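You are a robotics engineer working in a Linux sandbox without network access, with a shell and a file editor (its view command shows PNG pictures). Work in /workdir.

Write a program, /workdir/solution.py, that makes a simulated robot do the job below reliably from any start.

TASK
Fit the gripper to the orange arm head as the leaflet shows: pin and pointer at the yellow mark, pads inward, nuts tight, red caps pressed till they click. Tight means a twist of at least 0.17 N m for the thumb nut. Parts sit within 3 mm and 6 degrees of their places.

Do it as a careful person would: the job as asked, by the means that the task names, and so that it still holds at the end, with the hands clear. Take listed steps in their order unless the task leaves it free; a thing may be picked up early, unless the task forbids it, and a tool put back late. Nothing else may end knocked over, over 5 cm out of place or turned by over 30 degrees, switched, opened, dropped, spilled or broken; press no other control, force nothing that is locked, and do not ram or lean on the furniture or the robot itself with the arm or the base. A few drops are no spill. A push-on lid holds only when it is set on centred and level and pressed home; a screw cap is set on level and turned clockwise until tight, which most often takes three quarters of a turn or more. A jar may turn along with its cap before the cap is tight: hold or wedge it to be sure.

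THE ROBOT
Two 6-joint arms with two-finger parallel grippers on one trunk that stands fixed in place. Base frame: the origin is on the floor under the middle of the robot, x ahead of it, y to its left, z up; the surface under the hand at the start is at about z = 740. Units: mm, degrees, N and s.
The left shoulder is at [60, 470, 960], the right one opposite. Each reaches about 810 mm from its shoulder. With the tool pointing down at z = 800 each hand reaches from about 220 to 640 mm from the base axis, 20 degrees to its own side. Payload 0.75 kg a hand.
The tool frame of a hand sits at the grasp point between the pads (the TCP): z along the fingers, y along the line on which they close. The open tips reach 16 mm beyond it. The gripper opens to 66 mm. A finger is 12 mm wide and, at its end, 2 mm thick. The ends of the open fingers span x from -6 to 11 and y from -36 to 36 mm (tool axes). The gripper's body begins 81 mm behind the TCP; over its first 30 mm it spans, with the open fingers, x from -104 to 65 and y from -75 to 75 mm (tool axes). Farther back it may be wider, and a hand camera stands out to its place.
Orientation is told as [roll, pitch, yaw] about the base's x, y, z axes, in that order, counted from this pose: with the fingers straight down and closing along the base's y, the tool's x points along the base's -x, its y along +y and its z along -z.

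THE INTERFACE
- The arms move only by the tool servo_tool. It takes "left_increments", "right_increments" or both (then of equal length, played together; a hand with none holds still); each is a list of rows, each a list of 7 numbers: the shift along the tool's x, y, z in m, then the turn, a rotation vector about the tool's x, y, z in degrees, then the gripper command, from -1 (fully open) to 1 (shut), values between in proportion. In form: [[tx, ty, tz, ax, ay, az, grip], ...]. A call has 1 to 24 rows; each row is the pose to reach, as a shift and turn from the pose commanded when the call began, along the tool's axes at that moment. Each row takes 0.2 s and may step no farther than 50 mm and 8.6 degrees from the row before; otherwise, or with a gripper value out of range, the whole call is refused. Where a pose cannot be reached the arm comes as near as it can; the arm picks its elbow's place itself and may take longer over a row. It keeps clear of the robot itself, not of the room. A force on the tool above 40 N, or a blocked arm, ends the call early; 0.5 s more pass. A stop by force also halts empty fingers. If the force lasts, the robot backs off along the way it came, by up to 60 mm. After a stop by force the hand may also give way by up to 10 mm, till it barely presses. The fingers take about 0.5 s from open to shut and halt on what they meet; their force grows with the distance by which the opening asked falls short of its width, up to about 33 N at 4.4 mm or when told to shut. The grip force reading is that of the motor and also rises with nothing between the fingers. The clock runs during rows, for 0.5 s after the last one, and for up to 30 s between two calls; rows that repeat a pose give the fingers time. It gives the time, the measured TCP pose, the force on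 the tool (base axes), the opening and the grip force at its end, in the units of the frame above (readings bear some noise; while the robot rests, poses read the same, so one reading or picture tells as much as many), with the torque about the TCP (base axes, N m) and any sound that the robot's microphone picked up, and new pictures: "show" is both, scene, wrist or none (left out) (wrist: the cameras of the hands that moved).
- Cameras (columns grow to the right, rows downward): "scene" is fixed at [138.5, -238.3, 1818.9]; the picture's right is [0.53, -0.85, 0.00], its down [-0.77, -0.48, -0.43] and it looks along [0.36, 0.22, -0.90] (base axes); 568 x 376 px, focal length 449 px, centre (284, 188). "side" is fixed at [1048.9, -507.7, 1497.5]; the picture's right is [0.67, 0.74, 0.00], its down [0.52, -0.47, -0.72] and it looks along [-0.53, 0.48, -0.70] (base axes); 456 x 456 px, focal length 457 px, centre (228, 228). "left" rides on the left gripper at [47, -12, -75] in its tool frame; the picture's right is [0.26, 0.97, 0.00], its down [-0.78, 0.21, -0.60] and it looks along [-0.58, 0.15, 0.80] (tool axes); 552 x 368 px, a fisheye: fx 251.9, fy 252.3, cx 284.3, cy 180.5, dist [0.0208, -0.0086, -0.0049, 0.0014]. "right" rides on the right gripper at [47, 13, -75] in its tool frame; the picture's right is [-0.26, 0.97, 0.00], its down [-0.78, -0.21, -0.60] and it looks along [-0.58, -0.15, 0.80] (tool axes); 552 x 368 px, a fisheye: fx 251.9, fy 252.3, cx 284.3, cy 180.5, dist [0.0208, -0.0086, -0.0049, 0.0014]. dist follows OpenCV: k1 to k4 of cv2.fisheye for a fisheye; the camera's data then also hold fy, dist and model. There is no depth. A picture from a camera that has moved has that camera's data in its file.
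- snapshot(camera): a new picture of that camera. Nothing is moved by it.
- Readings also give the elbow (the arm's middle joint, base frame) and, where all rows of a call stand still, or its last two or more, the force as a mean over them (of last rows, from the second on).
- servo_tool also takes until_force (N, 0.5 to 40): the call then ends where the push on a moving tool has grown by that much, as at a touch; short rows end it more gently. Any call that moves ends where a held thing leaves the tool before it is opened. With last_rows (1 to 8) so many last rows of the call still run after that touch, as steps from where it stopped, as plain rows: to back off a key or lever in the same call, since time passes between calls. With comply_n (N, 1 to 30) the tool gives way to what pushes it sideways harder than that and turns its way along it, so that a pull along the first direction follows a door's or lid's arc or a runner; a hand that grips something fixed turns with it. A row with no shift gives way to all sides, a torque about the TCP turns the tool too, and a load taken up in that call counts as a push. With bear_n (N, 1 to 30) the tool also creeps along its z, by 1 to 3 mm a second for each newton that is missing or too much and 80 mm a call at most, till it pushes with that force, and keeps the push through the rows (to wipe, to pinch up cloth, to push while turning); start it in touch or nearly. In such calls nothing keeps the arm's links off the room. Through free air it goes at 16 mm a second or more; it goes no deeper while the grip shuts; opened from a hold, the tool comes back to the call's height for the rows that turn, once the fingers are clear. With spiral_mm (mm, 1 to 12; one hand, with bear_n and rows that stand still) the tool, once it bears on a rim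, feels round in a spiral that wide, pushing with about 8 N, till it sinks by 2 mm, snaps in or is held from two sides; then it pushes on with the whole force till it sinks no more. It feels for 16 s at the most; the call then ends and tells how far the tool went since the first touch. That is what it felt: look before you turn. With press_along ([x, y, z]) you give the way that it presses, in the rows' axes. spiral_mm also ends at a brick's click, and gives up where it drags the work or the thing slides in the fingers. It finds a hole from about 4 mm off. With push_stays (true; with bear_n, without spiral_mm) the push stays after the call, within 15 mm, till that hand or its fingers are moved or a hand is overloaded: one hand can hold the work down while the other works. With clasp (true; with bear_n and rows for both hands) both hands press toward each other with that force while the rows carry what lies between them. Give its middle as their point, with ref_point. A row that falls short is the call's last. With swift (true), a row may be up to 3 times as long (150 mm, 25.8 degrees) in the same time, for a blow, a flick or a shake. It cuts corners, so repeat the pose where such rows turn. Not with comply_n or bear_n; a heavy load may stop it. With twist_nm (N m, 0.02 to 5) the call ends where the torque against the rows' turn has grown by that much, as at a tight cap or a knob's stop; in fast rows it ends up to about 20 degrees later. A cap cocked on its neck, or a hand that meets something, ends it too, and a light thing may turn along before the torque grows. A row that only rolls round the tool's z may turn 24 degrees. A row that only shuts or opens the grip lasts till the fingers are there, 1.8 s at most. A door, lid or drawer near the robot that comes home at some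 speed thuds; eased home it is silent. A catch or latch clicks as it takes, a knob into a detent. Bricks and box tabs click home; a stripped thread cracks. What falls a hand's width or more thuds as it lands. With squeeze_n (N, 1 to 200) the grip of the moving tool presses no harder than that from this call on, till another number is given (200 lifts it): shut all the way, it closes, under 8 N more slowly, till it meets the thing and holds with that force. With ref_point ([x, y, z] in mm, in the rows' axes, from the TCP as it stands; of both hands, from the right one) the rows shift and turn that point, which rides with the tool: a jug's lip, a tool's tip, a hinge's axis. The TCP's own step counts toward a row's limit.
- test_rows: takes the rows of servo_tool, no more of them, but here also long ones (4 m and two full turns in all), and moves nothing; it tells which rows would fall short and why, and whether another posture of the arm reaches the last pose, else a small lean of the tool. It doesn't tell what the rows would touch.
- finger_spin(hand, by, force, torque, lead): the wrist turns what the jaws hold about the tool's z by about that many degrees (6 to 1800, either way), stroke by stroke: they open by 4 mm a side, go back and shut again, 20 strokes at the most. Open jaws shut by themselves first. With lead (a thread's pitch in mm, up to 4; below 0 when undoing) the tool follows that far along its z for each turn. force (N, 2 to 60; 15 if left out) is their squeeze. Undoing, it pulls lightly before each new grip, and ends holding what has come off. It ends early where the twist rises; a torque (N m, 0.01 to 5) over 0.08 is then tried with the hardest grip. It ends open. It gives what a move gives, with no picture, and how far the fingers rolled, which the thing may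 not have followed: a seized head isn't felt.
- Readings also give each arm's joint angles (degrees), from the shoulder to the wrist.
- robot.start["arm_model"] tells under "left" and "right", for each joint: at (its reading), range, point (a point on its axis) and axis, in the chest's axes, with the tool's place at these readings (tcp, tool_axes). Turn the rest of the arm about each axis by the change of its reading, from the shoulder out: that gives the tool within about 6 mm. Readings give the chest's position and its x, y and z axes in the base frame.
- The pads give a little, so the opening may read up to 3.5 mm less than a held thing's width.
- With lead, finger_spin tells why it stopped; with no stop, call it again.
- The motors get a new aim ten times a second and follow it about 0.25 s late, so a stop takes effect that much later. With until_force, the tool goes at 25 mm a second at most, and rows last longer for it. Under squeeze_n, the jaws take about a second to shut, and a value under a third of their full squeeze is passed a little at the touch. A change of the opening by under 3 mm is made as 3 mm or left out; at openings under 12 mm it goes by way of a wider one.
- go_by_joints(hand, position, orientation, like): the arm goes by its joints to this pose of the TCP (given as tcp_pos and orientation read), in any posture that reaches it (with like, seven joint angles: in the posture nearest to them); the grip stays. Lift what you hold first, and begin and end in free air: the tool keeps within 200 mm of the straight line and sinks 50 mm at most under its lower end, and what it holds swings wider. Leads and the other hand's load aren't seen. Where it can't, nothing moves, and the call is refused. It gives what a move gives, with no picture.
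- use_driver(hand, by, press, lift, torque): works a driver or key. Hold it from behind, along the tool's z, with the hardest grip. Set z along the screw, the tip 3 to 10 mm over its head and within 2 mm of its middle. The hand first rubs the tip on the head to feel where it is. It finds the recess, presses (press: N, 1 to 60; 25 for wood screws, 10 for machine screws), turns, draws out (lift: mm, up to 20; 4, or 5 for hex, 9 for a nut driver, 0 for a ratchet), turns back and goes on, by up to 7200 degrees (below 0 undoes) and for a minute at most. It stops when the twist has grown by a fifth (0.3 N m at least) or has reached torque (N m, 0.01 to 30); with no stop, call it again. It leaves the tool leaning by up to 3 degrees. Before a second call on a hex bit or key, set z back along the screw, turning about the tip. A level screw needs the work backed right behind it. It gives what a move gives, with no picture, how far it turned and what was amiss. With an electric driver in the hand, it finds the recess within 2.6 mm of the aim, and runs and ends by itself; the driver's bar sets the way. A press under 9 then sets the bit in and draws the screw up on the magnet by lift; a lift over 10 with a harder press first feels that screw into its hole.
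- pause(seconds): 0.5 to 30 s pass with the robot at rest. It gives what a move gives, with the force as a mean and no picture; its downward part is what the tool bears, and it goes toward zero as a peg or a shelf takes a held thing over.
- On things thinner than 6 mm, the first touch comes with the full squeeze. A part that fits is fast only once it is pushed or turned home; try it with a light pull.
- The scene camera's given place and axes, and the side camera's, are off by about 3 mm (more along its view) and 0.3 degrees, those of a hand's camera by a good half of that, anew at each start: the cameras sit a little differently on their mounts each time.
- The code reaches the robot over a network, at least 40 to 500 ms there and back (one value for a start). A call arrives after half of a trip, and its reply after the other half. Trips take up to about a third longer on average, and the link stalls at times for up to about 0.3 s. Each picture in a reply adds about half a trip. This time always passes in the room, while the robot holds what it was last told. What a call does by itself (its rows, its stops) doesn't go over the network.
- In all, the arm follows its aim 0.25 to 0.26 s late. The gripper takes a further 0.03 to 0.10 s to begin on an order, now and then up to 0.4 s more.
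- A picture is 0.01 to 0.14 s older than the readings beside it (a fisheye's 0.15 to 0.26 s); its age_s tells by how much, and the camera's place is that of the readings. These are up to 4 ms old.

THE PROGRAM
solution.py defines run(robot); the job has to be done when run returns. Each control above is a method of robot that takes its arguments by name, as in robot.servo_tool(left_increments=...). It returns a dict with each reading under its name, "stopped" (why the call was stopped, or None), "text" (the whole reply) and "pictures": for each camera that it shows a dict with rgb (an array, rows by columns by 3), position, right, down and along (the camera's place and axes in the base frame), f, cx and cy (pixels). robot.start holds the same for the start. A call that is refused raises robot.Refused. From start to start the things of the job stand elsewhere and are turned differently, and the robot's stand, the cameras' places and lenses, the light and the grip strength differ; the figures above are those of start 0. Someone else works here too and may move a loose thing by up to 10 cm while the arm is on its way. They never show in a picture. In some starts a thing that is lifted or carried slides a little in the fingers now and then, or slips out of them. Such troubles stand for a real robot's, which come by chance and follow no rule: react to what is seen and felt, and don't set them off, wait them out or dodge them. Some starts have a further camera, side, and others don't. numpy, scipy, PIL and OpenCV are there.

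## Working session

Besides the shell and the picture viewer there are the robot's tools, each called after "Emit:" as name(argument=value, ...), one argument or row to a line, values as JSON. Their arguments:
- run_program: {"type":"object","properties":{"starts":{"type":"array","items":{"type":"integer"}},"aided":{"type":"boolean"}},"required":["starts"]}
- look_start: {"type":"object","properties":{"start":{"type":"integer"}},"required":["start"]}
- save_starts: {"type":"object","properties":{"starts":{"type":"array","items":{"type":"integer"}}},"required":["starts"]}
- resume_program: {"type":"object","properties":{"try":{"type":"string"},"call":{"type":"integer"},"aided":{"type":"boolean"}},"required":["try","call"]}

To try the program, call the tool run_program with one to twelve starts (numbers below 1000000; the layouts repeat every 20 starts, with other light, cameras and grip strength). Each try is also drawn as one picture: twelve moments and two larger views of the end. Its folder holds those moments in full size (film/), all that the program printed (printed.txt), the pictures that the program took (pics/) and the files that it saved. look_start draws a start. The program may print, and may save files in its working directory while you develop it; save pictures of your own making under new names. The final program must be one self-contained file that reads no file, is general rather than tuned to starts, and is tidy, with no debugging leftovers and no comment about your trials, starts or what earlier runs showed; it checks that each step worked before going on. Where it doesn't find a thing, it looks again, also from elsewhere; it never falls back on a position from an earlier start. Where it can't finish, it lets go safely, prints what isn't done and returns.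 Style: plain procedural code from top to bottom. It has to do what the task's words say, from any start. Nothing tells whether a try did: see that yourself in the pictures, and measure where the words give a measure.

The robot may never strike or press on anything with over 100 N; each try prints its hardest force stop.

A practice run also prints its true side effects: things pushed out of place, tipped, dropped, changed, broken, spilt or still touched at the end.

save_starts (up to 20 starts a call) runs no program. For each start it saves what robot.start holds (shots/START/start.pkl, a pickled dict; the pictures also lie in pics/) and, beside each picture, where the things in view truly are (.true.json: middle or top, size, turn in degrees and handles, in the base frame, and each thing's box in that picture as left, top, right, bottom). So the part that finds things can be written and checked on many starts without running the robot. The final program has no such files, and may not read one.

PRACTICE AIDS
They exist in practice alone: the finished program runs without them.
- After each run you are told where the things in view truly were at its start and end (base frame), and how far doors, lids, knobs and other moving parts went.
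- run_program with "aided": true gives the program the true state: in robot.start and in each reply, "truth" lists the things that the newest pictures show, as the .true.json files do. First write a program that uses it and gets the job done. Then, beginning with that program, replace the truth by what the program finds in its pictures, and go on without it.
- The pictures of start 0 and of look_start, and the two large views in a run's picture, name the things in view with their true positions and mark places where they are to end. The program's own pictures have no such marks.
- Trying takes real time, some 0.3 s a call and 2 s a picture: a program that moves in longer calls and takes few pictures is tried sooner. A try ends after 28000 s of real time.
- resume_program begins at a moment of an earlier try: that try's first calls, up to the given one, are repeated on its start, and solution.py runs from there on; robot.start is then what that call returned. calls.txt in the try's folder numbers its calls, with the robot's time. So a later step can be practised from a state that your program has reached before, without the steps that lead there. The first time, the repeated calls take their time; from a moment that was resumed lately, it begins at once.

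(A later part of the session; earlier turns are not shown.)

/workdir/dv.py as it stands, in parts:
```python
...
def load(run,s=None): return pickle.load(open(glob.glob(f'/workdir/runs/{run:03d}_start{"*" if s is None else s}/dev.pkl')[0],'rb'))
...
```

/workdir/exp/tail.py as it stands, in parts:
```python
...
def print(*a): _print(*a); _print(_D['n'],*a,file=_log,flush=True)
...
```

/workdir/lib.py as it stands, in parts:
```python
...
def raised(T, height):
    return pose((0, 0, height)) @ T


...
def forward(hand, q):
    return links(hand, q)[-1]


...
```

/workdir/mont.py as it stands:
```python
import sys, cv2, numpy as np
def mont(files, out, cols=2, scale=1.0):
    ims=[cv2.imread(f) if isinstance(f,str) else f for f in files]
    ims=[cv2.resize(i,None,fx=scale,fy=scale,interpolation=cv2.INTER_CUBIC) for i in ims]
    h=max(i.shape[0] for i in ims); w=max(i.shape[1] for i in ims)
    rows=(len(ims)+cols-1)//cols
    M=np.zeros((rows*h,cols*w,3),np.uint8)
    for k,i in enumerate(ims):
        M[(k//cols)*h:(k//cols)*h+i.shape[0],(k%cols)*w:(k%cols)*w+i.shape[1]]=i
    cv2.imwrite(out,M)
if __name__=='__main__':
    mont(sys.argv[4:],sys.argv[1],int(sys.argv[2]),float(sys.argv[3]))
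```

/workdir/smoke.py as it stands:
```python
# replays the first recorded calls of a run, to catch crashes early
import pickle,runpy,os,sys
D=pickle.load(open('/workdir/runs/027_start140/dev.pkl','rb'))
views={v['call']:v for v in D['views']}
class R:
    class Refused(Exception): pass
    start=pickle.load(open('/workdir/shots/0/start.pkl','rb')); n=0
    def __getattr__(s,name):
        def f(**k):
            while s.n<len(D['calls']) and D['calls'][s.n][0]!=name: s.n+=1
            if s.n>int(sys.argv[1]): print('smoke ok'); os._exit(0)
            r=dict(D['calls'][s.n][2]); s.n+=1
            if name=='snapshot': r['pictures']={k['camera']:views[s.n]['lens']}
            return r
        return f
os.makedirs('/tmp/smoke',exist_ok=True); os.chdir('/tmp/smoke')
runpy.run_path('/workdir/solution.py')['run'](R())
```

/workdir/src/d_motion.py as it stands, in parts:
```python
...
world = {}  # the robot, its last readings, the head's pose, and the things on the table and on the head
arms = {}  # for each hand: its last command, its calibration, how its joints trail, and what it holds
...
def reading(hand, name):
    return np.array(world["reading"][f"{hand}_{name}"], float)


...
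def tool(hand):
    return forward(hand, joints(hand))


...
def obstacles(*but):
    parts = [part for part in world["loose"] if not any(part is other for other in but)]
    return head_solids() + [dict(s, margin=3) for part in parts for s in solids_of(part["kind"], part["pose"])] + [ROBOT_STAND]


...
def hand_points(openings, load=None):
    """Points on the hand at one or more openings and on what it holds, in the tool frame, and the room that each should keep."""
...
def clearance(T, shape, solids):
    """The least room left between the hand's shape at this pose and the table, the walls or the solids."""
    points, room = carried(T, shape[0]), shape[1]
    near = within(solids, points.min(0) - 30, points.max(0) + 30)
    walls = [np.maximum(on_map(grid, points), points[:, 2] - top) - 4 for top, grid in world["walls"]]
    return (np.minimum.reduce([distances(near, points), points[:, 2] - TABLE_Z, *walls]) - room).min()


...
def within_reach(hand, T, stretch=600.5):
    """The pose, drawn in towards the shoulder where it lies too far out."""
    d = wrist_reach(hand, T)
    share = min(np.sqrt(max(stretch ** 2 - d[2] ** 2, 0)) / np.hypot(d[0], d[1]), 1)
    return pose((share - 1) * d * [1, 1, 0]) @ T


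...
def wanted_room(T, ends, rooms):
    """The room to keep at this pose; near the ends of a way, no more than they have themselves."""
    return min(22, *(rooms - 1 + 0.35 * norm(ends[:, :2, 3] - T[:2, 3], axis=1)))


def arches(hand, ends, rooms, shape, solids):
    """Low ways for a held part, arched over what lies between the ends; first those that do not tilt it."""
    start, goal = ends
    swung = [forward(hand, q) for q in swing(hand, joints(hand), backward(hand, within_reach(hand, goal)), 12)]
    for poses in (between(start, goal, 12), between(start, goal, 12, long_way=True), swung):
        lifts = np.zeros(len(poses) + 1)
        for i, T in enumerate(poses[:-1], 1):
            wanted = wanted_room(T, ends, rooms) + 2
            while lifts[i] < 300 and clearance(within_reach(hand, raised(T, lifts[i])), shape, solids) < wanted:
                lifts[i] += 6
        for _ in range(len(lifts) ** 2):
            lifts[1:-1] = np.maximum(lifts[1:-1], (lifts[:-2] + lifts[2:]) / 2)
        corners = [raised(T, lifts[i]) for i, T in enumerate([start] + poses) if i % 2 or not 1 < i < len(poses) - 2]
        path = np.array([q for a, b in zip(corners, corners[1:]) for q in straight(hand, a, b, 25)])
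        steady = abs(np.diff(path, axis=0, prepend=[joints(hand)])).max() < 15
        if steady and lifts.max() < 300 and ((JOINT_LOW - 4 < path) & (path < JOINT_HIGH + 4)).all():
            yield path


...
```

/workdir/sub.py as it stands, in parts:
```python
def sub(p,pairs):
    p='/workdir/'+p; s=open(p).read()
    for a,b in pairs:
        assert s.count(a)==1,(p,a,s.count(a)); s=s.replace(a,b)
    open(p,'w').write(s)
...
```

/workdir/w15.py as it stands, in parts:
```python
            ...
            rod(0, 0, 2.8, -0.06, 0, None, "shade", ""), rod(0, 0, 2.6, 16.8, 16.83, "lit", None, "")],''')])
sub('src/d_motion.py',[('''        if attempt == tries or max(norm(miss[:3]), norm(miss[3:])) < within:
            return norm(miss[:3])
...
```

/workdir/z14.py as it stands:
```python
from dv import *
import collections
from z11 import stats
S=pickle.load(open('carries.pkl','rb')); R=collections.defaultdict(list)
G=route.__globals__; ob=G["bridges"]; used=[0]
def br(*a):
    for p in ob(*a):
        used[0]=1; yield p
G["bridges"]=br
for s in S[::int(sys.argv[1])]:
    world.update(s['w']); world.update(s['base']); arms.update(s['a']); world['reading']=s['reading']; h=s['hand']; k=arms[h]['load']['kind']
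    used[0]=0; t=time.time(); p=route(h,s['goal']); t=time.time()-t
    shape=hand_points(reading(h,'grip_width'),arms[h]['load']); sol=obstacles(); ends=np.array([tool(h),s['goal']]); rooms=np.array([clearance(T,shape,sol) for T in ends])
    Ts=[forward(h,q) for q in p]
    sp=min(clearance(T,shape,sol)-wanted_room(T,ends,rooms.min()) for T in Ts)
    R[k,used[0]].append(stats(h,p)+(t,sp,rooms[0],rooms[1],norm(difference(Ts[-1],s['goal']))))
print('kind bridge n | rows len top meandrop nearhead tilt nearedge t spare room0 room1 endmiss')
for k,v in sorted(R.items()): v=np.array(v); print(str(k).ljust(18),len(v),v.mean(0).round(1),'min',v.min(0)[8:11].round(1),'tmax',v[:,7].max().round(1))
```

```bash
cd /workdir && cat > z15.py <<'EOF'
from dv import *
S=pickle.load(open('carries.pkl','rb'))
for s in S[::2]:
    world.update(s['w']); world.update(s['base']); arms.update(s['a']); world['reading']=s['reading']; h=s['hand']; k=arms[h]['load']['kind']
    shape=hand_points(reading(h,'grip_width'),arms[h]['load']); sol=obstacles(); ends=np.array([tool(h),s['goal']]); rooms=np.array([clearance(T,shape,sol) for T in ends])
    out=[]
    for p in arches(h,ends,rooms,shape,sol):
        p=list(p); Ts=[forward(h,q) for a,b in zip([p[0]]+p,p) for q in ((a+b)/2,b)]
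        c=np.array([clearance(T,shape,sol) for T in Ts]); sp=c-[wanted_room(T,ends,rooms.min()) for T in Ts]; i=sp.argmin()
        out.append((round(sp[i],1),round(c[i],1),'%d/%d'%(i,len(sp))))
        if sp.min()>=0: out=None; break
    if out is not None: print(k,rooms.round(1),out)
EOF
export OMP_NUM_THREADS=1; time python z15.py
```

```text
body [27.2 16.7] [(np.float64(-3.3), np.float64(18.7), '7/32'), (np.float64(-1.7), np.float64(20.3), '7/36')]
cap [27.1  6.1] [(np.float64(-2.2), np.float64(5.8), '70/74'), (np.float64(-3.0), np.float64(4.2), '70/74')]
ring [17.8 14.2] [(np.float64(-1.0), np.float64(20.3), '8/28'), (np.float64(-0.1), np.float64(21.3), '6/34')]
washer [10.4 14.9] [(np.float64(-1.2), np.float64(10.9), '2/34'), (np.float64(-1.7), np.float64(10.2), '2/32')]
cap [10.3  1.8] [(np.float64(-0.5), np.float64(21.2), '82/100')]
nut [19. 16.] [(np.float64(-1.1), np.float64(16.3), '3/36'), (np.float64(-1.7), np.float64(15.6), '3/38')]
finger [24.8 15.4] [(np.float64(-0.8), np.float64(16.7), '64/68'), (np.float64(-0.8), np.float64(16.6), '58/62')]
cap [27.9  5.8] [(np.float64(-2.8), np.float64(3.9), '67/70'), (np.float64(-2.6), np.float64(3.4), '59/62')]
cap [27.   4.9] [(np.float64(-4.0), np.float64(1.6), '47/50'), (np.float64(-3.0), np.float64(2.1), '35/38')]
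cap [16.9 11. ] [(np.float64(-1.1), np.float64(17.8), '22/28'), (np.float64(-0.4), np.float64(21.6), '14/34')]
cap [28.4  5.5] [(np.float64(-2.9), np.float64(3.4), '61/64'), (np.float64(-4.9), np.float64(1.5), '57/60')]
cap [9.5 1.8] [(np.float64(-1.0), np.float64(0.6), '109/112')]
cap [9.  3.3] [(np.float64(-1.0), np.float64(2.1), '108/110')]
cap [9.6 3.1] [(np.float64(-0.8), np.float64(2.1), '108/110')]
cap [27.5  7.4] [(np.float64(-0.7), np.float64(7.4), '32/36'), (np.float64(-1.0), np.float64(6.4), '64/68')]
cap [24.2  5.4] [(np.float64(-4.1), np.float64(2.1), '61/64'), (np.float64(-4.0), np.float64(1.9), '63/66')]
washer [15.4 14.9] [(np.float64(-1.9), np.float64(13.1), '0/34'), (np.float64(-2.1), np.float64(12.8), '0/34')]
nut [24.8 19.4] [(np.float64(-0.1), np.float64(21.9), '22/30'), (np.float64(-0.4), np.float64(20.1), '25/28')]
cap [13.1  2.4] [(np.float64(-0.2), np.float64(1.9), '111/114')]
body [30.3 21.9] [(np.float64(-2.2), np.float64(19.8), '24/26'), (np.float64(-2.1), np.float64(19.9), '40/42')]
cap [27.1  6.6] [(np.float64(-2.7), np.float64(5.4), '44/48'), (np.float64(-3.1), np.float64(4.1), '49/52')]
washer [27.  21.2] [(np.float64(-0.2), np.float64(21.8), '35/38'), (np.float64(-0.7), np.float64(21.3), '37/40')]
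cap [12.9  3.1] [(np.float64(-0.2), np.float64(2.6), '114/116')]
finger [12.7 30.2] [(np.float64(-0.0), np.float64(13.1), '5/40'), (np.float64(-0.1), np.float64(12.6), '5/60')]
cap [28.7  5.7] [(np.float64(-3.5), np.float64(3.4), '32/36'), (np.float64(-0.8), np.float64(4.6), '49/52')]
cap [21.   7.8] [(np.float64(-2.2), np.float64(19.8), '19/32'), (np.float64(-1.5), np.float64(20.5), '18/30')]
cap [24.5  4.6] [(np.float64(-4.5), np.float64(1.0), '61/64'), (np.float64(-4.4), np.float64(0.7), '63/66')]
ring [20.6 14. ] [(np.float64(-2.6), np.float64(19.4), '9/24'), (np.float64(-2.6), np.float64(19.4), '9/24')]
cap [29.6  6.2] [(np.float64(-2.2), np.float64(5.7), '56/60'), (np.float64(-1.8), np.float64(4.9), '66/70')]
cap [29.  7.] [(np.float64(-1.8), np.float64(6.4), '40/44'), (np.float64(-2.5), np.float64(5.1), '52/56')]
nut [28.9 14.6] [(np.float64(-1.2), np.float64(20.8), '22/36'), (np.float64(-1.2), np.float64(20.8), '30/38')]
cap [7.1 1.5] [(np.float64(-0.2), np.float64(1.0), '101/104')]
cap [10.8  3.9] [(np.float64(-0.0), np.float64(3.2), '106/108')]
real	1m39.453s
user	1m39.199s
sys	0m0.120s
```

```bash
cd /workdir && python - <<'EOF'
from sub import *
p='src/d_motion.py'
sub(p,[('''            wanted = wanted_room(T, ends, rooms) + 2
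            while lifts[i] < 300 and clearance(within_reach(hand, raised(T, lifts[i])), shape, solids) < wanted:
                lifts[i] += 6
''','''            wanted = wanted_room(T, ends, rooms) + 2
            lifts[i] = 9 + next((h for h in range(0, 300, 6) if clearance(within_reach(hand, raised(T, h)), shape, solids) > wanted), 300)
''')])
EOF
./b.sh full; export OMP_NUM_THREADS=1; (python z14.py 2 > /tmp/o14) & python z15.py; wait; cat /tmp/o14
```

```text
body [27.2 16.7] [(np.float64(-2.3), np.float64(19.7), '8/34'), (np.float64(-0.1), np.float64(21.9), '6/36')]
cap [27.1  6.1] [(np.float64(-1.1), np.float64(5.9), '71/74'), (np.float64(-2.4), np.float64(4.1), '71/74')]
finger [24.8 15.4] [(np.float64(-0.4), np.float64(14.6), '68/70'), (np.float64(-0.6), np.float64(14.4), '62/64')]
cap [27.9  5.8] [(np.float64(-2.8), np.float64(3.9), '67/70'), (np.float64(-2.6), np.float64(3.4), '59/62')]
cap [27.   4.9] [(np.float64(-4.0), np.float64(1.6), '47/50'), (np.float64(-3.0), np.float64(2.1), '37/40')]
cap [28.4  5.5] [(np.float64(-2.9), np.float64(3.4), '61/64'), (np.float64(-4.6), np.float64(1.7), '57/60')]
cap [27.5  7.4] [(np.float64(-0.1), np.float64(7.5), '33/36'), (np.float64(-0.3), np.float64(6.8), '65/68')]
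cap [24.2  5.4] [(np.float64(-3.0), np.float64(3.2), '61/64'), (np.float64(-3.1), np.float64(2.8), '63/66')]
washer [15.4 14.9] [(np.float64(-0.3), np.float64(15.8), '3/36'), (np.float64(-0.7), np.float64(15.4), '3/36')]
cap [27.1  6.6] [(np.float64(-1.5), np.float64(5.8), '45/48'), (np.float64(-3.1), np.float64(4.1), '49/52')]
washer [27.  21.2] [(np.float64(-0.5), np.float64(20.4), '38/40'), (np.float64(-0.8), np.float64(21.2), '38/42')]
finger [12.7 30.2] [(np.float64(-0.0), np.float64(13.1), '5/40'), (np.float64(-0.1), np.float64(12.6), '5/60')]
cap [28.7  5.7] [(np.float64(-2.6), np.float64(3.6), '33/36'), (np.float64(-0.8), np.float64(4.6), '49/52')]
cap [24.5  4.6] [(np.float64(-2.7), np.float64(2.7), '61/64'), (np.float64(-2.8), np.float64(2.3), '63/66')]
cap [29.6  6.2] [(np.float64(-1.1), np.float64(6.0), '57/60'), (np.float64(-1.3), np.float64(5.0), '67/70')]
cap [29.  7.] [(np.float64(-0.8), np.float64(6.6), '41/44'), (np.float64(-1.3), np.float64(5.8), '53/56')]
kind bridge n | rows len top meandrop nearhead tilt nearedge t spare room0 room1 endmiss
('body', 0)        18 [ 21.4 337.5 153.3  98.  129.2   0.7   6.8   0.1   1.6  30.1  16.5   0. ] min [ 1.  18.5 10.4] tmax 0.3
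('body', 1)        1 [ 24.  392.8 187.8 128.8 176.    0.8   0.    1.1   1.   27.2  16.7   0. ] min [ 1.  27.2 16.7] tmax 1.1
('cap', 0)         21 [ 35.9 368.8 219.3 121.5 281.9  34.6  20.2   1.8   1.1  16.6   6.4   0. ] min [0.1 6.8 0.5] tmax 4.4
('cap', 1)         11 [ 41.4 608.6 261.9 182.4 227.6   8.7  98.    0.9   1.   27.4   5.9   0. ] min [ 1.  24.2  4.6] tmax 1.5
('finger', 0)      24 [ 24.4 342.1 172.2  98.  129.5   3.4  25.4   0.2   2.5  24.7  19.1   0. ] min [ 1.  12.2 11.2] tmax 1.5
('finger', 1)      2 [ 44.5 594.6 190.5 137.4 181.3   3.  199.6   2.7   1.   18.8  22.8   0. ] min [ 1.  12.7 15.4] tmax 3.8
('nut', 0)         26 [ 19.5 330.9 180.6 102.6 167.6   1.2  40.4   0.3   1.4  20.7  15.1   0. ] min [ 0.1  8.8 11.4] tmax 1.6
('pin', 0)         11 [ 16.2 273.9 138.2  69.5 186.5   0.4   5.7   0.1   1.   23.6  11.9   0. ] min [ 1.  10.9  9.3] tmax 0.1
('plate', 0)       13 [ 25.5 320.9 165.2 101.8 146.1   0.4   0.    0.2   1.4  25.1  15.2   0. ] min [ 1.  14.  11.8] tmax 0.5
('ring', 0)        13 [ 18.9 312.1 155.5  81.5 185.3   0.5   2.9   0.1   1.2  23.9  14.6   0. ] min [ 1.   8.5 12.7] tmax 0.4
('washer', 0)      24 [ 19.  348.1 183.9 105.4 165.7   1.  106.7   0.2   1.2  22.3  14.8   0. ] min [ 0.1 10.4  7.1] tmax 0.3
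('washer', 1)      2 [ 27.  461.2 161.1 113.  114.8   0.4 164.6   1.2   1.   21.2  18.    0. ] min [ 1.  15.4 14.9] tmax 1.8
```

```bash
cd /workdir && export OMP_NUM_THREADS=1; cat exp/blob.py | wc -c; python -u smoke.py 30 | tail -2; rm -rf src_034; cp -r src src_034
```

```text
0
smoke ok
```

Emit:
run_program(
  starts=[226,227,228,229,230,231,232,233,234,235,236,237],
)

```text
start 226: the program ran to its end; ended at 1470 s after 743 calls; force stops 0; side effects: none; picture: runs/034_start226/film.png
truly, at the start (base frame, mm): centring ring middle [307.0, -6.0, 752.0], turned 117.0 degrees; index pin middle [335.0, 66.0, 752.0], turned 174.0 degrees; adaptor plate middle [454.0, 277.0, 746.0], turned 98.0 degrees; gripper body middle [640.0, 255.0, 774.0], turned 21.0 degrees; thick washer middle [682.0, -215.0, 744.0], turned 24.0 degrees; gripper finger middle [580.0, -145.0, 767.0], turned 49.0 degrees; thick washer middle [532.0, -239.0, 744.0], turned 128.0 degrees; gripper finger middle [327.0, -333.0, 767.0], turned 72.0 degrees; thumb nut middle [454.0, -136.0, 752.0], turned -119.0 degrees; lock cap middle [501.0, -144.0, 748.0], turned 8.0 degrees; thumb nut middle [344.0, -108.0, 752.0], turned 113.0 degrees; lock cap middle [680.0, -153.0, 748.0], turned 88.0 degrees; rest pad middle [330.0, -1080.0, 1005.0], turned 90.0 degrees; rest pad middle [400.0, -1080.0, 1005.0], turned 90.0 degrees; pin stand middle [400.0, -1080.0, 972.0], turned 90.0 degrees
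truly, at the end (base frame, mm): centring ring middle [490.0, 20.0, 839.0], turned 112.0 degrees; index pin middle [490.0, -15.0, 838.0], turned -127.0 degrees; adaptor plate middle [491.0, 20.0, 846.0], turned -90.0 degrees; gripper body middle [490.0, 13.0, 886.0], turned -90.0 degrees; thick washer middle [490.0, 80.0, 864.0], turned -106.0 degrees; gripper finger middle [455.0, 20.0, 927.0], turned 91.0 degrees; thick washer middle [490.0, -40.0, 864.0], turned 178.0 degrees; gripper finger middle [525.0, 20.0, 927.0], turned -88.0 degrees; thumb nut middle [490.0, 80.0, 881.0], turned -76.0 degrees; lock cap middle [533.0, 20.0, 921.0], turned -69.0 degrees; thumb nut middle [490.0, -40.0, 881.0], turned 48.0 degrees; lock cap middle [447.0, 20.0, 921.0], turned 93.0 degrees
Trying again: the body is not between the fingers
Trying again: the left arm was stopped: stopped in row 1 (left hand): the held thing left the tool; the commanded pose is now the measured one
Trying again: the washer is not where it was seen
calls 743 views 113 cpu 228 time 1470.0 settle [0.85 1.05]

start 227: the program ran to its end; ended at 1366 s after 650 calls; force stops 0; side effects: none; picture: runs/034_start227/film.png
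truly, at the start (base frame, mm): centring ring middle [329.0, 116.0, 752.0], turned -101.0 degrees; index pin middle [329.0, 250.0, 752.0], turned -56.0 degrees; adaptor plate middle [420.0, 207.0, 746.0], turned -86.0 degrees; gripper body middle [571.0, 252.0, 774.0], turned -63.0 degrees; thick washer middle [570.0, -177.0, 744.0], turned 66.0 degrees; gripper finger middle [348.0, -308.0, 767.0], turned -2.0 degrees; thick washer middle [388.0, -395.0, 744.0], turned -7.0 degrees; gripper finger middle [407.0, -178.0, 767.0], turned -100.0 degrees; thumb nut middle [472.0, -227.0, 752.0], turned 55.0 degrees; lock cap middle [519.0, -213.0, 748.0], turned -10.0 degrees; thumb nut middle [473.0, -447.0, 752.0], turned -179.0 degrees; lock cap middle [573.0, -346.0, 748.0], turned -166.0 degrees
truly, at the end (base frame, mm): centring ring middle [490.0, -30.0, 839.0], turned -121.0 degrees; index pin middle [490.0, -65.0, 838.0], turned 165.0 degrees; adaptor plate middle [490.0, -30.0, 846.0], turned -90.0 degrees; gripper body middle [490.0, -36.0, 886.0], turned -90.0 degrees; thick washer middle [490.0, -90.0, 864.0], turned 88.0 degrees; gripper finger middle [454.0, -29.0, 927.0], turned 90.0 degrees; thick washer middle [490.0, 30.0, 864.0], turned 58.0 degrees; gripper finger middle [524.0, -30.0, 927.0], turned -91.0 degrees; thumb nut middle [490.0, 30.0, 881.0], turned -27.0 degrees; lock cap middle [533.0, -29.0, 921.0], turned 121.0 degrees; thumb nut middle [490.0, -90.0, 881.0], turned 163.0 degrees; lock cap middle [447.0, -29.0, 921.0], turned -136.0 degrees
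calls 650 views 95 cpu 175 time 1365.8 settle [0.66 0.96]

start 228: the program ran to its end; ended at 1460 s after 704 calls; force stops 0; side effects: none; picture: runs/034_start228/film.png
truly, at the start (base frame, mm): centring ring middle [350.0, 133.0, 752.0], turned -173.0 degrees; index pin middle [443.0, 319.0, 752.0], turned 132.0 degrees; adaptor plate middle [402.0, 214.0, 746.0], turned -11.0 degrees; gripper body middle [639.0, 214.0, 774.0], turned -150.0 degrees; thick washer middle [298.0, -166.0, 744.0], turned -85.0 degrees; gripper finger middle [311.0, -19.0, 767.0], turned -58.0 degrees; thick washer middle [647.0, -293.0, 744.0], turned 33.0 degrees; gripper finger middle [425.0, -298.0, 767.0], turned 86.0 degrees; thumb nut middle [530.0, -196.0, 752.0], turned 142.0 degrees; lock cap middle [505.0, -149.0, 748.0], turned 79.0 degrees; thumb nut middle [426.0, -151.0, 752.0], turned -36.0 degrees; lock cap middle [591.0, -220.0, 748.0], turned -56.0 degrees
truly, at the end (base frame, mm): centring ring middle [490.0, 20.0, 839.0], turned -114.0 degrees; adaptor plate middle [490.0, 20.0, 846.0], turned -90.0 degrees; gripper body middle [490.0, 13.0, 886.0], turned -90.0 degrees; thick washer middle [490.0, 80.0, 864.0], turned -75.0 degrees; gripper finger middle [525.0, 20.0, 927.0], turned -89.0 degrees; thick washer middle [490.0, -40.0, 864.0], turned 61.0 degrees; gripper finger middle [455.0, 20.0, 927.0], turned 91.0 degrees; thumb nut middle [490.0, -40.0, 881.0], turned 136.0 degrees; lock cap middle [533.0, 20.0, 921.0], turned -3.0 degrees; thumb nut middle [490.0, 80.0, 881.0], turned 12.0 degrees; lock cap middle [447.0, 20.0, 921.0], turned -91.0 degrees
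Trying again: the nut is not between the fingers
Trying again: the nut is not tight
calls 704 views 109 cpu 194 time 1460.4 settle [0.79 1.12]

start 229: the program ran to its end; ended at 1408 s after 707 calls; force stops 0; side effects: none; picture: runs/034_start229/film.png
truly, at the start (base frame, mm): centring ring middle [362.0, 353.0, 752.0], turned -158.0 degrees; index pin middle [325.0, 113.0, 752.0], turned 87.0 degrees; adaptor plate middle [413.0, 224.0, 746.0], turned 161.0 degrees; gripper body middle [621.0, 264.0, 774.0], turned -29.0 degrees; thick washer middle [537.0, -358.0, 744.0], turned 107.0 degrees; gripper finger middle [557.0, -154.0, 767.0], turned -159.0 degrees; thick washer middle [367.0, -351.0, 744.0], turned -50.0 degrees; gripper finger middle [651.0, -194.0, 767.0], turned 139.0 degrees; thumb nut middle [351.0, -77.0, 752.0], turned -93.0 degrees; lock cap middle [625.0, -139.0, 748.0], turned -90.0 degrees; thumb nut middle [411.0, -212.0, 752.0], turned -117.0 degrees; lock cap middle [611.0, -303.0, 748.0], turned -108.0 degrees
truly, at the end (base frame, mm): centring ring middle [490.0, 20.0, 839.0], turned 92.0 degrees; index pin middle [490.0, -15.0, 838.0], turned 2.0 degrees; adaptor plate middle [490.0, 20.0, 846.0], turned -90.0 degrees; gripper body middle [490.0, 13.0, 886.0], turned -90.0 degrees; thick washer middle [490.0, -40.0, 864.0], turned -152.0 degrees; gripper finger middle [525.0, 20.0, 927.0], turned -89.0 degrees; thick washer middle [490.0, 80.0, 864.0], turned 13.0 degrees; gripper finger middle [455.0, 20.0, 927.0], turned 91.0 degrees; thumb nut middle [490.0, 80.0, 881.0], turned -80.0 degrees; lock cap middle [447.0, 20.0, 921.0], turned -79.0 degrees; thumb nut middle [490.0, -40.0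, 881.0], turned -172.0 degrees; lock cap middle [533.0, 19.0, 921.0], turned 177.0 degrees
Trying again: the washer is not where it was seen
calls 707 views 99 cpu 190 time 1407.8 settle [0.91 1.09]

start 230: the program ran to its end; ended at 1480 s after 760 calls; force stops 0; side effects: none; picture: runs/034_start230/film.png
truly, at the start (base frame, mm): centring ring middle [348.0, -6.0, 752.0], turned 175.0 degrees; index pin middle [304.0, 156.0, 752.0], turned -84.0 degrees; adaptor plate middle [411.0, 225.0, 746.0], turned 166.0 degrees; gripper body middle [692.0, 219.0, 774.0], turned 168.0 degrees; thick washer middle [360.0, -362.0, 744.0], turned -147.0 degrees; gripper finger middle [367.0, -285.0, 767.0], turned -159.0 degrees; thick washer middle [390.0, -233.0, 744.0], turned -79.0 degrees; gripper finger middle [502.0, -334.0, 767.0], turned -28.0 degrees; thumb nut middle [380.0, -160.0, 752.0], turned 170.0 degrees; lock cap middle [532.0, -179.0, 748.0], turned 51.0 degrees; thumb nut middle [549.0, -271.0, 752.0], turned 67.0 degrees; lock cap middle [444.0, -191.0, 748.0], turned -30.0 degrees
truly, at the end (base frame, mm): centring ring middle [490.0, 20.0, 839.0], turned -177.0 degrees; adaptor plate middle [490.0, 20.0, 846.0], turned -90.0 degrees; gripper body middle [490.0, 12.0, 886.0], turned -90.0 degrees; thick washer middle [490.0, -40.0, 864.0], turned 142.0 degrees; gripper finger middle [456.0, 19.0, 927.0], turned 90.0 degrees; thick washer middle [490.0, 80.0, 864.0], turned -30.0 degrees; gripper finger middle [525.0, 19.0, 927.0], turned -88.0 degrees; thumb nut middle [490.0, 80.0, 881.0], turned -164.0 degrees; lock cap middle [447.0, 19.0, 921.0], turned 0.0 degrees; thumb nut middle [490.0, -40.0, 881.0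], turned 127.0 degrees; lock cap middle [533.0, 19.0, 921.0], turned -82.0 degrees
Trying again: no hand can take and fit the body
calls 760 views 110 cpu 205 time 1480.0 settle [0.8  0.96]

start 231: the program ran to its end; ended at 1373 s after 736 calls; force stops 0; side effects: none; picture: runs/034_start231/film.png
truly, at the start (base frame, mm): centring ring middle [539.0, 251.0, 752.0], turned 67.0 degrees; index pin middle [337.0, 78.0, 752.0], turned -14.0 degrees; adaptor plate middle [385.0, 462.0, 746.0], turned 91.0 degrees; gripper body middle [516.0, 355.0, 774.0], turned -180.0 degrees; thick washer middle [370.0, -205.0, 744.0], turned 151.0 degrees; gripper finger middle [365.0, -112.0, 767.0], turned -74.0 degrees; thick washer middle [425.0, -153.0, 744.0], turned -131.0 degrees; gripper finger middle [652.0, -49.0, 767.0], turned -80.0 degrees; thumb nut middle [440.0, -75.0, 752.0], turned -93.0 degrees; lock cap middle [613.0, -110.0, 748.0], turned -9.0 degrees; thumb nut middle [419.0, -294.0, 752.0], turned 71.0 degrees; lock cap middle [475.0, -204.0, 748.0], turned 36.0 degrees
truly, at the end (base frame, mm): centring ring middle [490.0, 120.0, 839.0], turned 118.0 degrees; index pin middle [490.0, 85.0, 838.0], turned -9.0 degrees; adaptor plate middle [490.0, 120.0, 846.0], turned -90.0 degrees; gripper body middle [491.0, 113.0, 886.0], turned -90.0 degrees; thick washer middle [490.0, 180.0, 864.0], turned -165.0 degrees; gripper finger middle [525.0, 120.0, 927.0], turned -88.0 degrees; thick washer middle [490.0, 61.0, 864.0], turned 130.0 degrees; gripper finger middle [456.0, 120.0, 927.0], turned 90.0 degrees; thumb nut middle [490.0, 60.0, 881.0], turned -89.0 degrees; lock cap middle [534.0, 120.0, 921.0], turned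 -151.0 degrees; thumb nut middle [490.0, 180.0, 881.0], turned 132.0 degrees; lock cap middle [448.0, 120.0, 921.0], turned 75.0 degrees
Trying again: the cap cannot be fitted as it is held
calls 736 views 109 cpu 178 time 1373.3 settle [0.67 0.93]

start 232: the program ran to its end; ended at 1521 s after 780 calls; force stops 0; side effects: none; picture: runs/034_start232/film.png
truly, at the start (base frame, mm): centring ring middle [371.0, 276.0, 752.0], turned -60.0 degrees; index pin middle [424.0, 283.0, 752.0], turned 1.0 degrees; adaptor plate middle [391.0, 422.0, 746.0], turned -32.0 degrees; gripper body middle [584.0, 335.0, 774.0], turned -121.0 degrees; thick washer middle [549.0, -264.0, 744.0], turned 74.0 degrees; gripper finger middle [369.0, 148.0, 767.0], turned 158.0 degrees; thick washer middle [344.0, 30.0, 744.0], turned -23.0 degrees; gripper finger middle [449.0, -345.0, 767.0], turned 165.0 degrees; thumb nut middle [315.0, -64.0, 752.0], turned 178.0 degrees; lock cap middle [614.0, -99.0, 748.0], turned -140.0 degrees; thumb nut middle [457.0, -173.0, 752.0], turned -171.0 degrees; lock cap middle [486.0, -216.0, 748.0], turned 18.0 degrees
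truly, at the end (base frame, mm): centring ring middle [490.0, 70.0, 839.0], turned 2.0 degrees; index pin middle [490.0, 35.0, 838.0], turned 52.0 degrees; adaptor plate middle [491.0, 70.0, 846.0], turned -90.0 degrees; gripper body middle [490.0, 62.0, 886.0], turned -90.0 degrees; thick washer middle [490.0, 130.0, 864.0], turned 95.0 degrees; gripper finger middle [456.0, 69.0, 927.0], turned 90.0 degrees; thick washer middle [490.0, 10.0, 864.0], turned -1.0 degrees; gripper finger middle [525.0, 70.0, 927.0], turned -88.0 degrees; thumb nut middle [490.0, 10.0, 881.0], turned -140.0 degrees; lock cap middle [447.0, 69.0, 921.0], turned -110.0 degrees; thumb nut middle [490.0, 130.0, 881.0], turned -130.0 degrees; lock cap middle [533.0, 70.0, 921.0], turned -37.0 degrees
Trying again: the washer is not between the fingers
Trying again: the nut is not tight
calls 780 views 112 cpu 195 time 1521.0 settle [1.03 1.11]

start 233: the program ran to its end; ended at 1612 s after 856 calls; force stops 0; side effects: none; picture: runs/034_start233/film.png
truly, at the start (base frame, mm): centring ring middle [394.0, -70.0, 752.0], turned -128.0 degrees; index pin middle [349.0, 59.0, 752.0], turned -78.0 degrees; adaptor plate middle [442.0, 193.0, 746.0], turned 97.0 degrees; gripper body middle [632.0, 242.0, 774.0], turned 31.0 degrees; thick washer middle [717.0, -223.0, 744.0], turned 172.0 degrees; gripper finger middle [373.0, -320.0, 767.0], turned -33.0 degrees; thick washer middle [415.0, -204.0, 744.0], turned -172.0 degrees; gripper finger middle [564.0, -197.0, 767.0], turned -141.0 degrees; thumb nut middle [469.0, -200.0, 752.0], turned 77.0 degrees; lock cap middle [549.0, -253.0, 748.0], turned 2.0 degrees; thumb nut middle [526.0, -316.0,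 752.0], turned 126.0 degrees; lock cap middle [692.0, -283.0, 748.0], turned 37.0 degrees
truly, at the end (base frame, mm): centring ring middle [540.0, -30.0, 839.0], turned -29.0 degrees; index pin middle [540.0, -65.0, 838.0], turned -114.0 degrees; adaptor plate middle [540.0, -30.0, 846.0], turned -90.0 degrees; gripper body middle [540.0, -37.0, 886.0], turned -90.0 degrees; thick washer middle [540.0, 30.0, 864.0], turned -45.0 degrees; gripper finger middle [575.0, -30.0, 927.0], turned -93.0 degrees; thick washer middle [540.0, -90.0, 864.0], turned -108.0 degrees; gripper finger middle [505.0, -30.0, 927.0], turned 90.0 degrees; thumb nut middle [540.0, 30.0, 881.0], turned -16.0 degrees; lock cap middle [583.0, -30.0, 921.0], turned 100.0 degrees; thumb nut middle [540.0, -90.0, 881.0], turned 102.0 degrees; lock cap middle [497.0, -30.0, 921.0], turned 39.0 degrees
Trying again: the ring is not where it was seen
Trying again: the fingers did not get round the washer
calls 856 views 117 cpu 207 time 1611.4 settle [1.   1.14]

start 234: the program ran to its end; ended at 1313 s after 685 calls; force stops 0; side effects: none; picture: runs/034_start234/film.png
truly, at the start (base frame, mm): centring ring middle [349.0, 347.0, 752.0], turned -86.0 degrees; index pin middle [381.0, 226.0, 752.0], turned -139.0 degrees; adaptor plate middle [465.0, 332.0, 746.0], turned -92.0 degrees; gripper body middle [640.0, 406.0, 774.0], turned -61.0 degrees; thick washer middle [625.0, -108.0, 744.0], turned -159.0 degrees; gripper finger middle [348.0, -247.0, 767.0], turned 123.0 degrees; thick washer middle [537.0, -234.0, 744.0], turned 24.0 degrees; gripper finger middle [481.0, -118.0, 767.0], turned 128.0 degrees; thumb nut middle [440.0, -50.0, 752.0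], turned -155.0 degrees; lock cap middle [548.0, -120.0, 748.0], turned 174.0 degrees; thumb nut middle [350.0, -138.0, 752.0], turned 111.0 degrees; lock cap middle [572.0, -79.0, 748.0], turned -140.0 degrees
truly, at the end (base frame, mm): centring ring middle [490.0, 70.0, 839.0], turned 159.0 degrees; adaptor plate middle [490.0, 70.0, 846.0], turned -90.0 degrees; gripper body middle [489.0, 63.0, 886.0], turned -90.0 degrees; thick washer middle [490.0, 10.0, 864.0], turned -145.0 degrees; gripper finger middle [524.0, 70.0, 927.0], turned -89.0 degrees; thick washer middle [490.0, 130.0, 864.0], turned 91.0 degrees; gripper finger middle [455.0, 70.0, 927.0], turned 90.0 degrees; thumb nut middle [490.0, 130.0, 881.0], turned -144.0 degrees; lock cap middle [446.0, 70.0, 921.0], turned 129.0 degrees; thumb nut middle [490.0, 10.0, 881.0], turned 119.0 degrees; lock cap middle [532.0, 70.0, 921.0], turned 107.0 degrees
Trying again: the fingers did not get round the washer
calls 685 views 101 cpu 185 time 1312.7 settle [0.82 1.06]

start 235: the program ran to its end; ended at 1430 s after 744 calls; force stops 0; side effects: none; picture: runs/034_start235/film.png
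truly, at the start (base frame, mm): centring ring middle [352.0, -76.0, 752.0], turned 34.0 degrees; index pin middle [333.0, 249.0, 752.0], turned -172.0 degrees; adaptor plate middle [371.0, 363.0, 746.0], turned 123.0 degrees; gripper body middle [629.0, 276.0, 774.0], turned 156.0 degrees; thick washer middle [312.0, -126.0, 744.0], turned -29.0 degrees; gripper finger middle [476.0, -110.0, 767.0], turned -121.0 degrees; thick washer middle [369.0, -296.0, 744.0], turned -9.0 degrees; gripper finger middle [501.0, -178.0, 767.0], turned -97.0 degrees; thumb nut middle [497.0, -225.0, 752.0], turned -148.0 degrees; lock cap middle [537.0, -129.0, 748.0], turned -62.0 degrees; thumb nut middle [480.0, -311.0, 752.0], turned 143.0 degrees; lock cap middle [618.0, -311.0, 748.0], turned 25.0 degrees
truly, at the end (base frame, mm): centring ring middle [490.0, 20.0, 839.0], turned 49.0 degrees; index pin middle [490.0, -15.0, 838.0], turned -80.0 degrees; adaptor plate middle [490.0, 20.0, 846.0], turned -90.0 degrees; gripper body middle [490.0, 13.0, 886.0], turned -90.0 degrees; thick washer middle [490.0, 80.0, 864.0], turned 11.0 degrees; gripper finger middle [455.0, 20.0, 927.0], turned 90.0 degrees; thick washer middle [490.0, -40.0, 864.0], turned -81.0 degrees; gripper finger middle [525.0, 20.0, 927.0], turned -89.0 degrees; thumb nut middle [490.0, -40.0, 881.0], turned -179.0 degrees; lock cap middle [447.0, 20.0, 921.0], turned -109.0 degrees; thumb nut middle [490.0, 80.0, 881.0], turned 41.0 degrees; lock cap middle [533.0, 20.0, 921.0], turned -33.0 degrees
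Trying again: the washer is not where it was seen
calls 744 views 112 cpu 195 time 1430.2 settle [0.75 0.99]

start 236: the program ran to its end; ended at 1285 s after 647 calls; force stops 0; side effects: none; picture: runs/034_start236/film.png
truly, at the start (base frame, mm): centring ring middle [674.0, 218.0, 752.0], turned -167.0 degrees; index pin middle [278.0, 178.0, 752.0], turned -143.0 degrees; adaptor plate middle [350.0, 321.0, 746.0], turned 75.0 degrees; gripper body middle [508.0, 379.0, 774.0], turned -72.0 degrees; thick washer middle [293.0, -97.0, 744.0], turned -150.0 degrees; gripper finger middle [454.0, -100.0, 767.0], turned -9.0 degrees; thick washer middle [289.0, 89.0, 744.0], turned -144.0 degrees; gripper finger middle [490.0, -246.0, 767.0], turned -68.0 degrees; thumb nut middle [482.0, -150.0, 752.0], turned 1.0 degrees; lock cap middle [545.0, -81.0, 748.0], turned 135.0 degrees; thumb nut middle [323.0, -159.0, 752.0], turned 132.0 degrees; lock cap middle [632.0, -178.0, 748.0], turned -102.0 degrees
truly, at the end (base frame, mm): centring ring middle [440.0, 70.0, 839.0], turned 147.0 degrees; index pin middle [440.0, 35.0, 838.0], turned -68.0 degrees; adaptor plate middle [440.0, 70.0, 846.0], turned -90.0 degrees; gripper body middle [440.0, 63.0, 886.0], turned -90.0 degrees; thick washer middle [440.0, 130.0, 864.0], turned -120.0 degrees; gripper finger middle [405.0, 69.0, 927.0], turned 89.0 degrees; thick washer middle [440.0, 10.0, 864.0], turned -160.0 degrees; gripper finger middle [475.0, 70.0, 927.0], turned -91.0 degrees; thumb nut middle [440.0, 130.0, 881.0], turned 95.0 degrees; lock cap middle [483.0, 70.0, 921.0], turned 15.0 degrees; thumb nut middle [440.0, 10.0, 881.0], turned -168.0 degrees; lock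 cap middle [397.0, 70.0, 921.0], turned -123.0 degrees
Trying again: the plate is not where it was seen
calls 647 views 92 cpu 157 time 1284.9 settle [0.85 1.04]

start 237: the program ran to its end; ended at 1335 s after 661 calls; force stops 0; side effects: none; picture: runs/034_start237/film.png
truly, at the start (base frame, mm): centring ring middle [315.0, 187.0, 752.0], turned 17.0 degrees; index pin middle [427.0, 402.0, 752.0], turned -20.0 degrees; adaptor plate middle [504.0, 250.0, 746.0], turned -125.0 degrees; gripper body middle [709.0, 286.0, 774.0], turned 147.0 degrees; thick washer middle [389.0, 201.0, 744.0], turned -160.0 degrees; gripper finger middle [350.0, -224.0, 767.0], turned -57.0 degrees; thick washer middle [308.0, 83.0, 744.0], turned 27.0 degrees; gripper finger middle [363.0, -377.0, 767.0], turned -90.0 degrees; thumb nut middle [332.0, -76.0, 752.0], turned 163.0 degrees; lock cap middle [503.0, -220.0, 748.0], turned 86.0 degrees; thumb nut middle [330.0, -127.0, 752.0], turned -166.0 degrees; lock cap middle [495.0, -302.0, 748.0], turned 166.0 degrees
truly, at the end (base frame, mm): centring ring middle [490.0, 20.0, 839.0], turned -93.0 degrees; index pin middle [490.0, -15.0, 838.0], turned 49.0 degrees; adaptor plate middle [490.0, 20.0, 846.0], turned -90.0 degrees; gripper body middle [490.0, 13.0, 886.0], turned -90.0 degrees; thick washer middle [490.0, 80.0, 864.0], turned 139.0 degrees; gripper finger middle [525.0, 20.0, 927.0], turned -90.0 degrees; thick washer middle [490.0, -40.0, 864.0], turned 3.0 degrees; gripper finger middle [455.0, 20.0, 927.0], turned 90.0 degrees; thumb nut middle [490.0, -40.0, 881.0], turned -162.0 degrees; lock cap middle [533.0, 20.0, 921.0], turned 9.0 degrees; thumb nut middle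 [490.0, 80.0, 881.0], turned -140.0 degrees; lock cap middle [447.0, 20.0, 921.0], turned 91.0 degrees
Trying again: the ring is not where it was seen
calls 661 views 94 cpu 166 time 1335.4 settle [0.85 1.01]
```

```bash
cd /workdir; cat lg.sh; for s in 228 232; do echo == $s; grep -n -B14 -A14 "not tight" runs/034_start$s/log.txt | cut -c1-200; done
```

```text
#!/bin/bash
# lg.sh run start from to
awk -v a=$3 -v b=$4 '$1>=a && $1<=b' runs/$(printf %03d $1)_start$2/log.txt | grep -v "${5:-measure_head}" | cut -c1-${W:-170}
== 228
197- 453 lower 10.0 () -> 9.6 xy[-0.1 -1. ]
198- 454 lower 6.0 (2.5,) -> 7.5 xy[0.1 0.2]
199- 455 turn 40 Mz0.05 w23.2 
200- 457 start_thread True
201- 457 enter True 
202- 460 measure_head f0.76 [-0.1 -0.4 -0.4  0.4 -0.3 -0.2]
203- 460 locate v77 0.91 [0.  0.1 7.3] e [0.91 0.91] c [0.96 0.96] 
204- 460 longest_stroke left 176 lean 0
205- 460 longest_stroke right 16 lean 38
206- 463 measure_head f0.77 [ 0.4 -1.2  0.   0.6  0.2  0. ]
207- 463 locate v78 0.91 [-0.   0.3  6.1] e [0.91 0.9  0.88] c [0.79 0.79 0.79] 
208- 468   [st] stopped in row 3 (left hand): the held thing left the tool; the commanded pose is now the measured one
209- 471 measure_head f0.81 [ 0.9 -0.9  0.1  0.  -0.3 -0.2]
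210- 471 locate v79 0.83 [-0.   0.1  6.1] e [0.83 0.87 0.86] c [0.81 0.81 0.81] 
211:471 Trying again: the nut is not tight
212- 471 longest_stroke left 176 lean 0
213- 471 longest_stroke right 16 lean 38
214- 474 measure_head f0.76 [ 0.6 -1.4 -0.1  0.5  0.1  0.1]
215- 474 locate v80 0.87 [-0.   0.2  6.4] e [0.87 0.84 0.85] c [0.77 0.77 0.77] 
216- 479 turn 176 Mz0.11 w22.6 
217- 483 turn 176 Mz0.10 w22.8 
218- 489 turn 176 Mz0.10 w22.8 
219- 493 turn 176 Mz0.11 w23.2 
220- 497 turn 176 Mz0.09 w23.2 
221- 501 turn 176 Mz0.09 w23.2 
222- 505 turn 176 Mz0.09 w22.9 
223- 511 turn 176 Mz0.12 w22.8 
224- 515 turn 8 Mz0.07 w22.9 
225- 516 turn 8 Mz0.08 w22.9 
== 232
127- 304 measure_head f0.73 [ 0.5 -0.1 -0.4  0.1  0.1  0.2]
128- 305 lower 11.0 () -> 8.4 xy[-0.7 -0.2]
129- 306 lower 6.0 (2.5,) -> 7.4 xy[-0.5 -0.1]
130- 307 turn 40 Mz0.10 w23.0 
131- 309 start_thread True
132- 309 enter True 
133- 312 measure_head f0.82 [ 0.1 -0.8 -0.4  0.4  0.1  0.1]
134- 312 locate v65 0.86 [-0.2 -0.1  6.7] e [0.86 0.86] c [0.97 0.97] 
135- 312 longest_stroke left 112 lean 24
136- 312 longest_stroke right 112 lean 31
137- 315 measure_head f0.86 [ 0.2 -0.4 -0.5  0.3  0.1  0.1]
138- 315 locate v66 0.86 [-0.1  0.   6.5] e [0.86 0.85 0.84] c [0.97 0.97 0.97] 
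139- 323 measure_head f0.70 [ 0.7 -0.5 -0.1  0.   0.1  0.1]
140- 323 locate v67 0.77 [-0.1  0.1  6.8] e [0.36 0.85 0.84] c [0.85 0.97 0.97] 
141:323 Trying again: the nut is not tight
142- 323 longest_stroke left 112 lean 24
143- 323 longest_stroke right 112 lean 31
144- 326 measure_head f0.88 [ 0.2 -0.3 -0.2  0.4  0.1  0.2]
145- 326 locate v68 0.84 [-0.1  0.1  6.6] e [0.84 0.83 0.33] c [0.97 0.97 0.9 ] 
146- 330 turn 112 Mz0.11 w22.6 
147- 334 turn 112 Mz0.09 w23.0 
148- 338 turn 112 Mz0.11 w23.0 
149- 342 turn 112 Mz0.06 w23.0 
150- 346 turn 112 Mz0.06 w22.6 
151- 350 turn 112 Mz0.11 w23.0 
152- 354 turn 112 Mz0.12 w23.0 
153- 358 turn 112 Mz0.10 w23.0 
154- 364 turn 112 Mz0.10 w21.1 
155- 370 turn 112 Mz0.08 w22.6 
```

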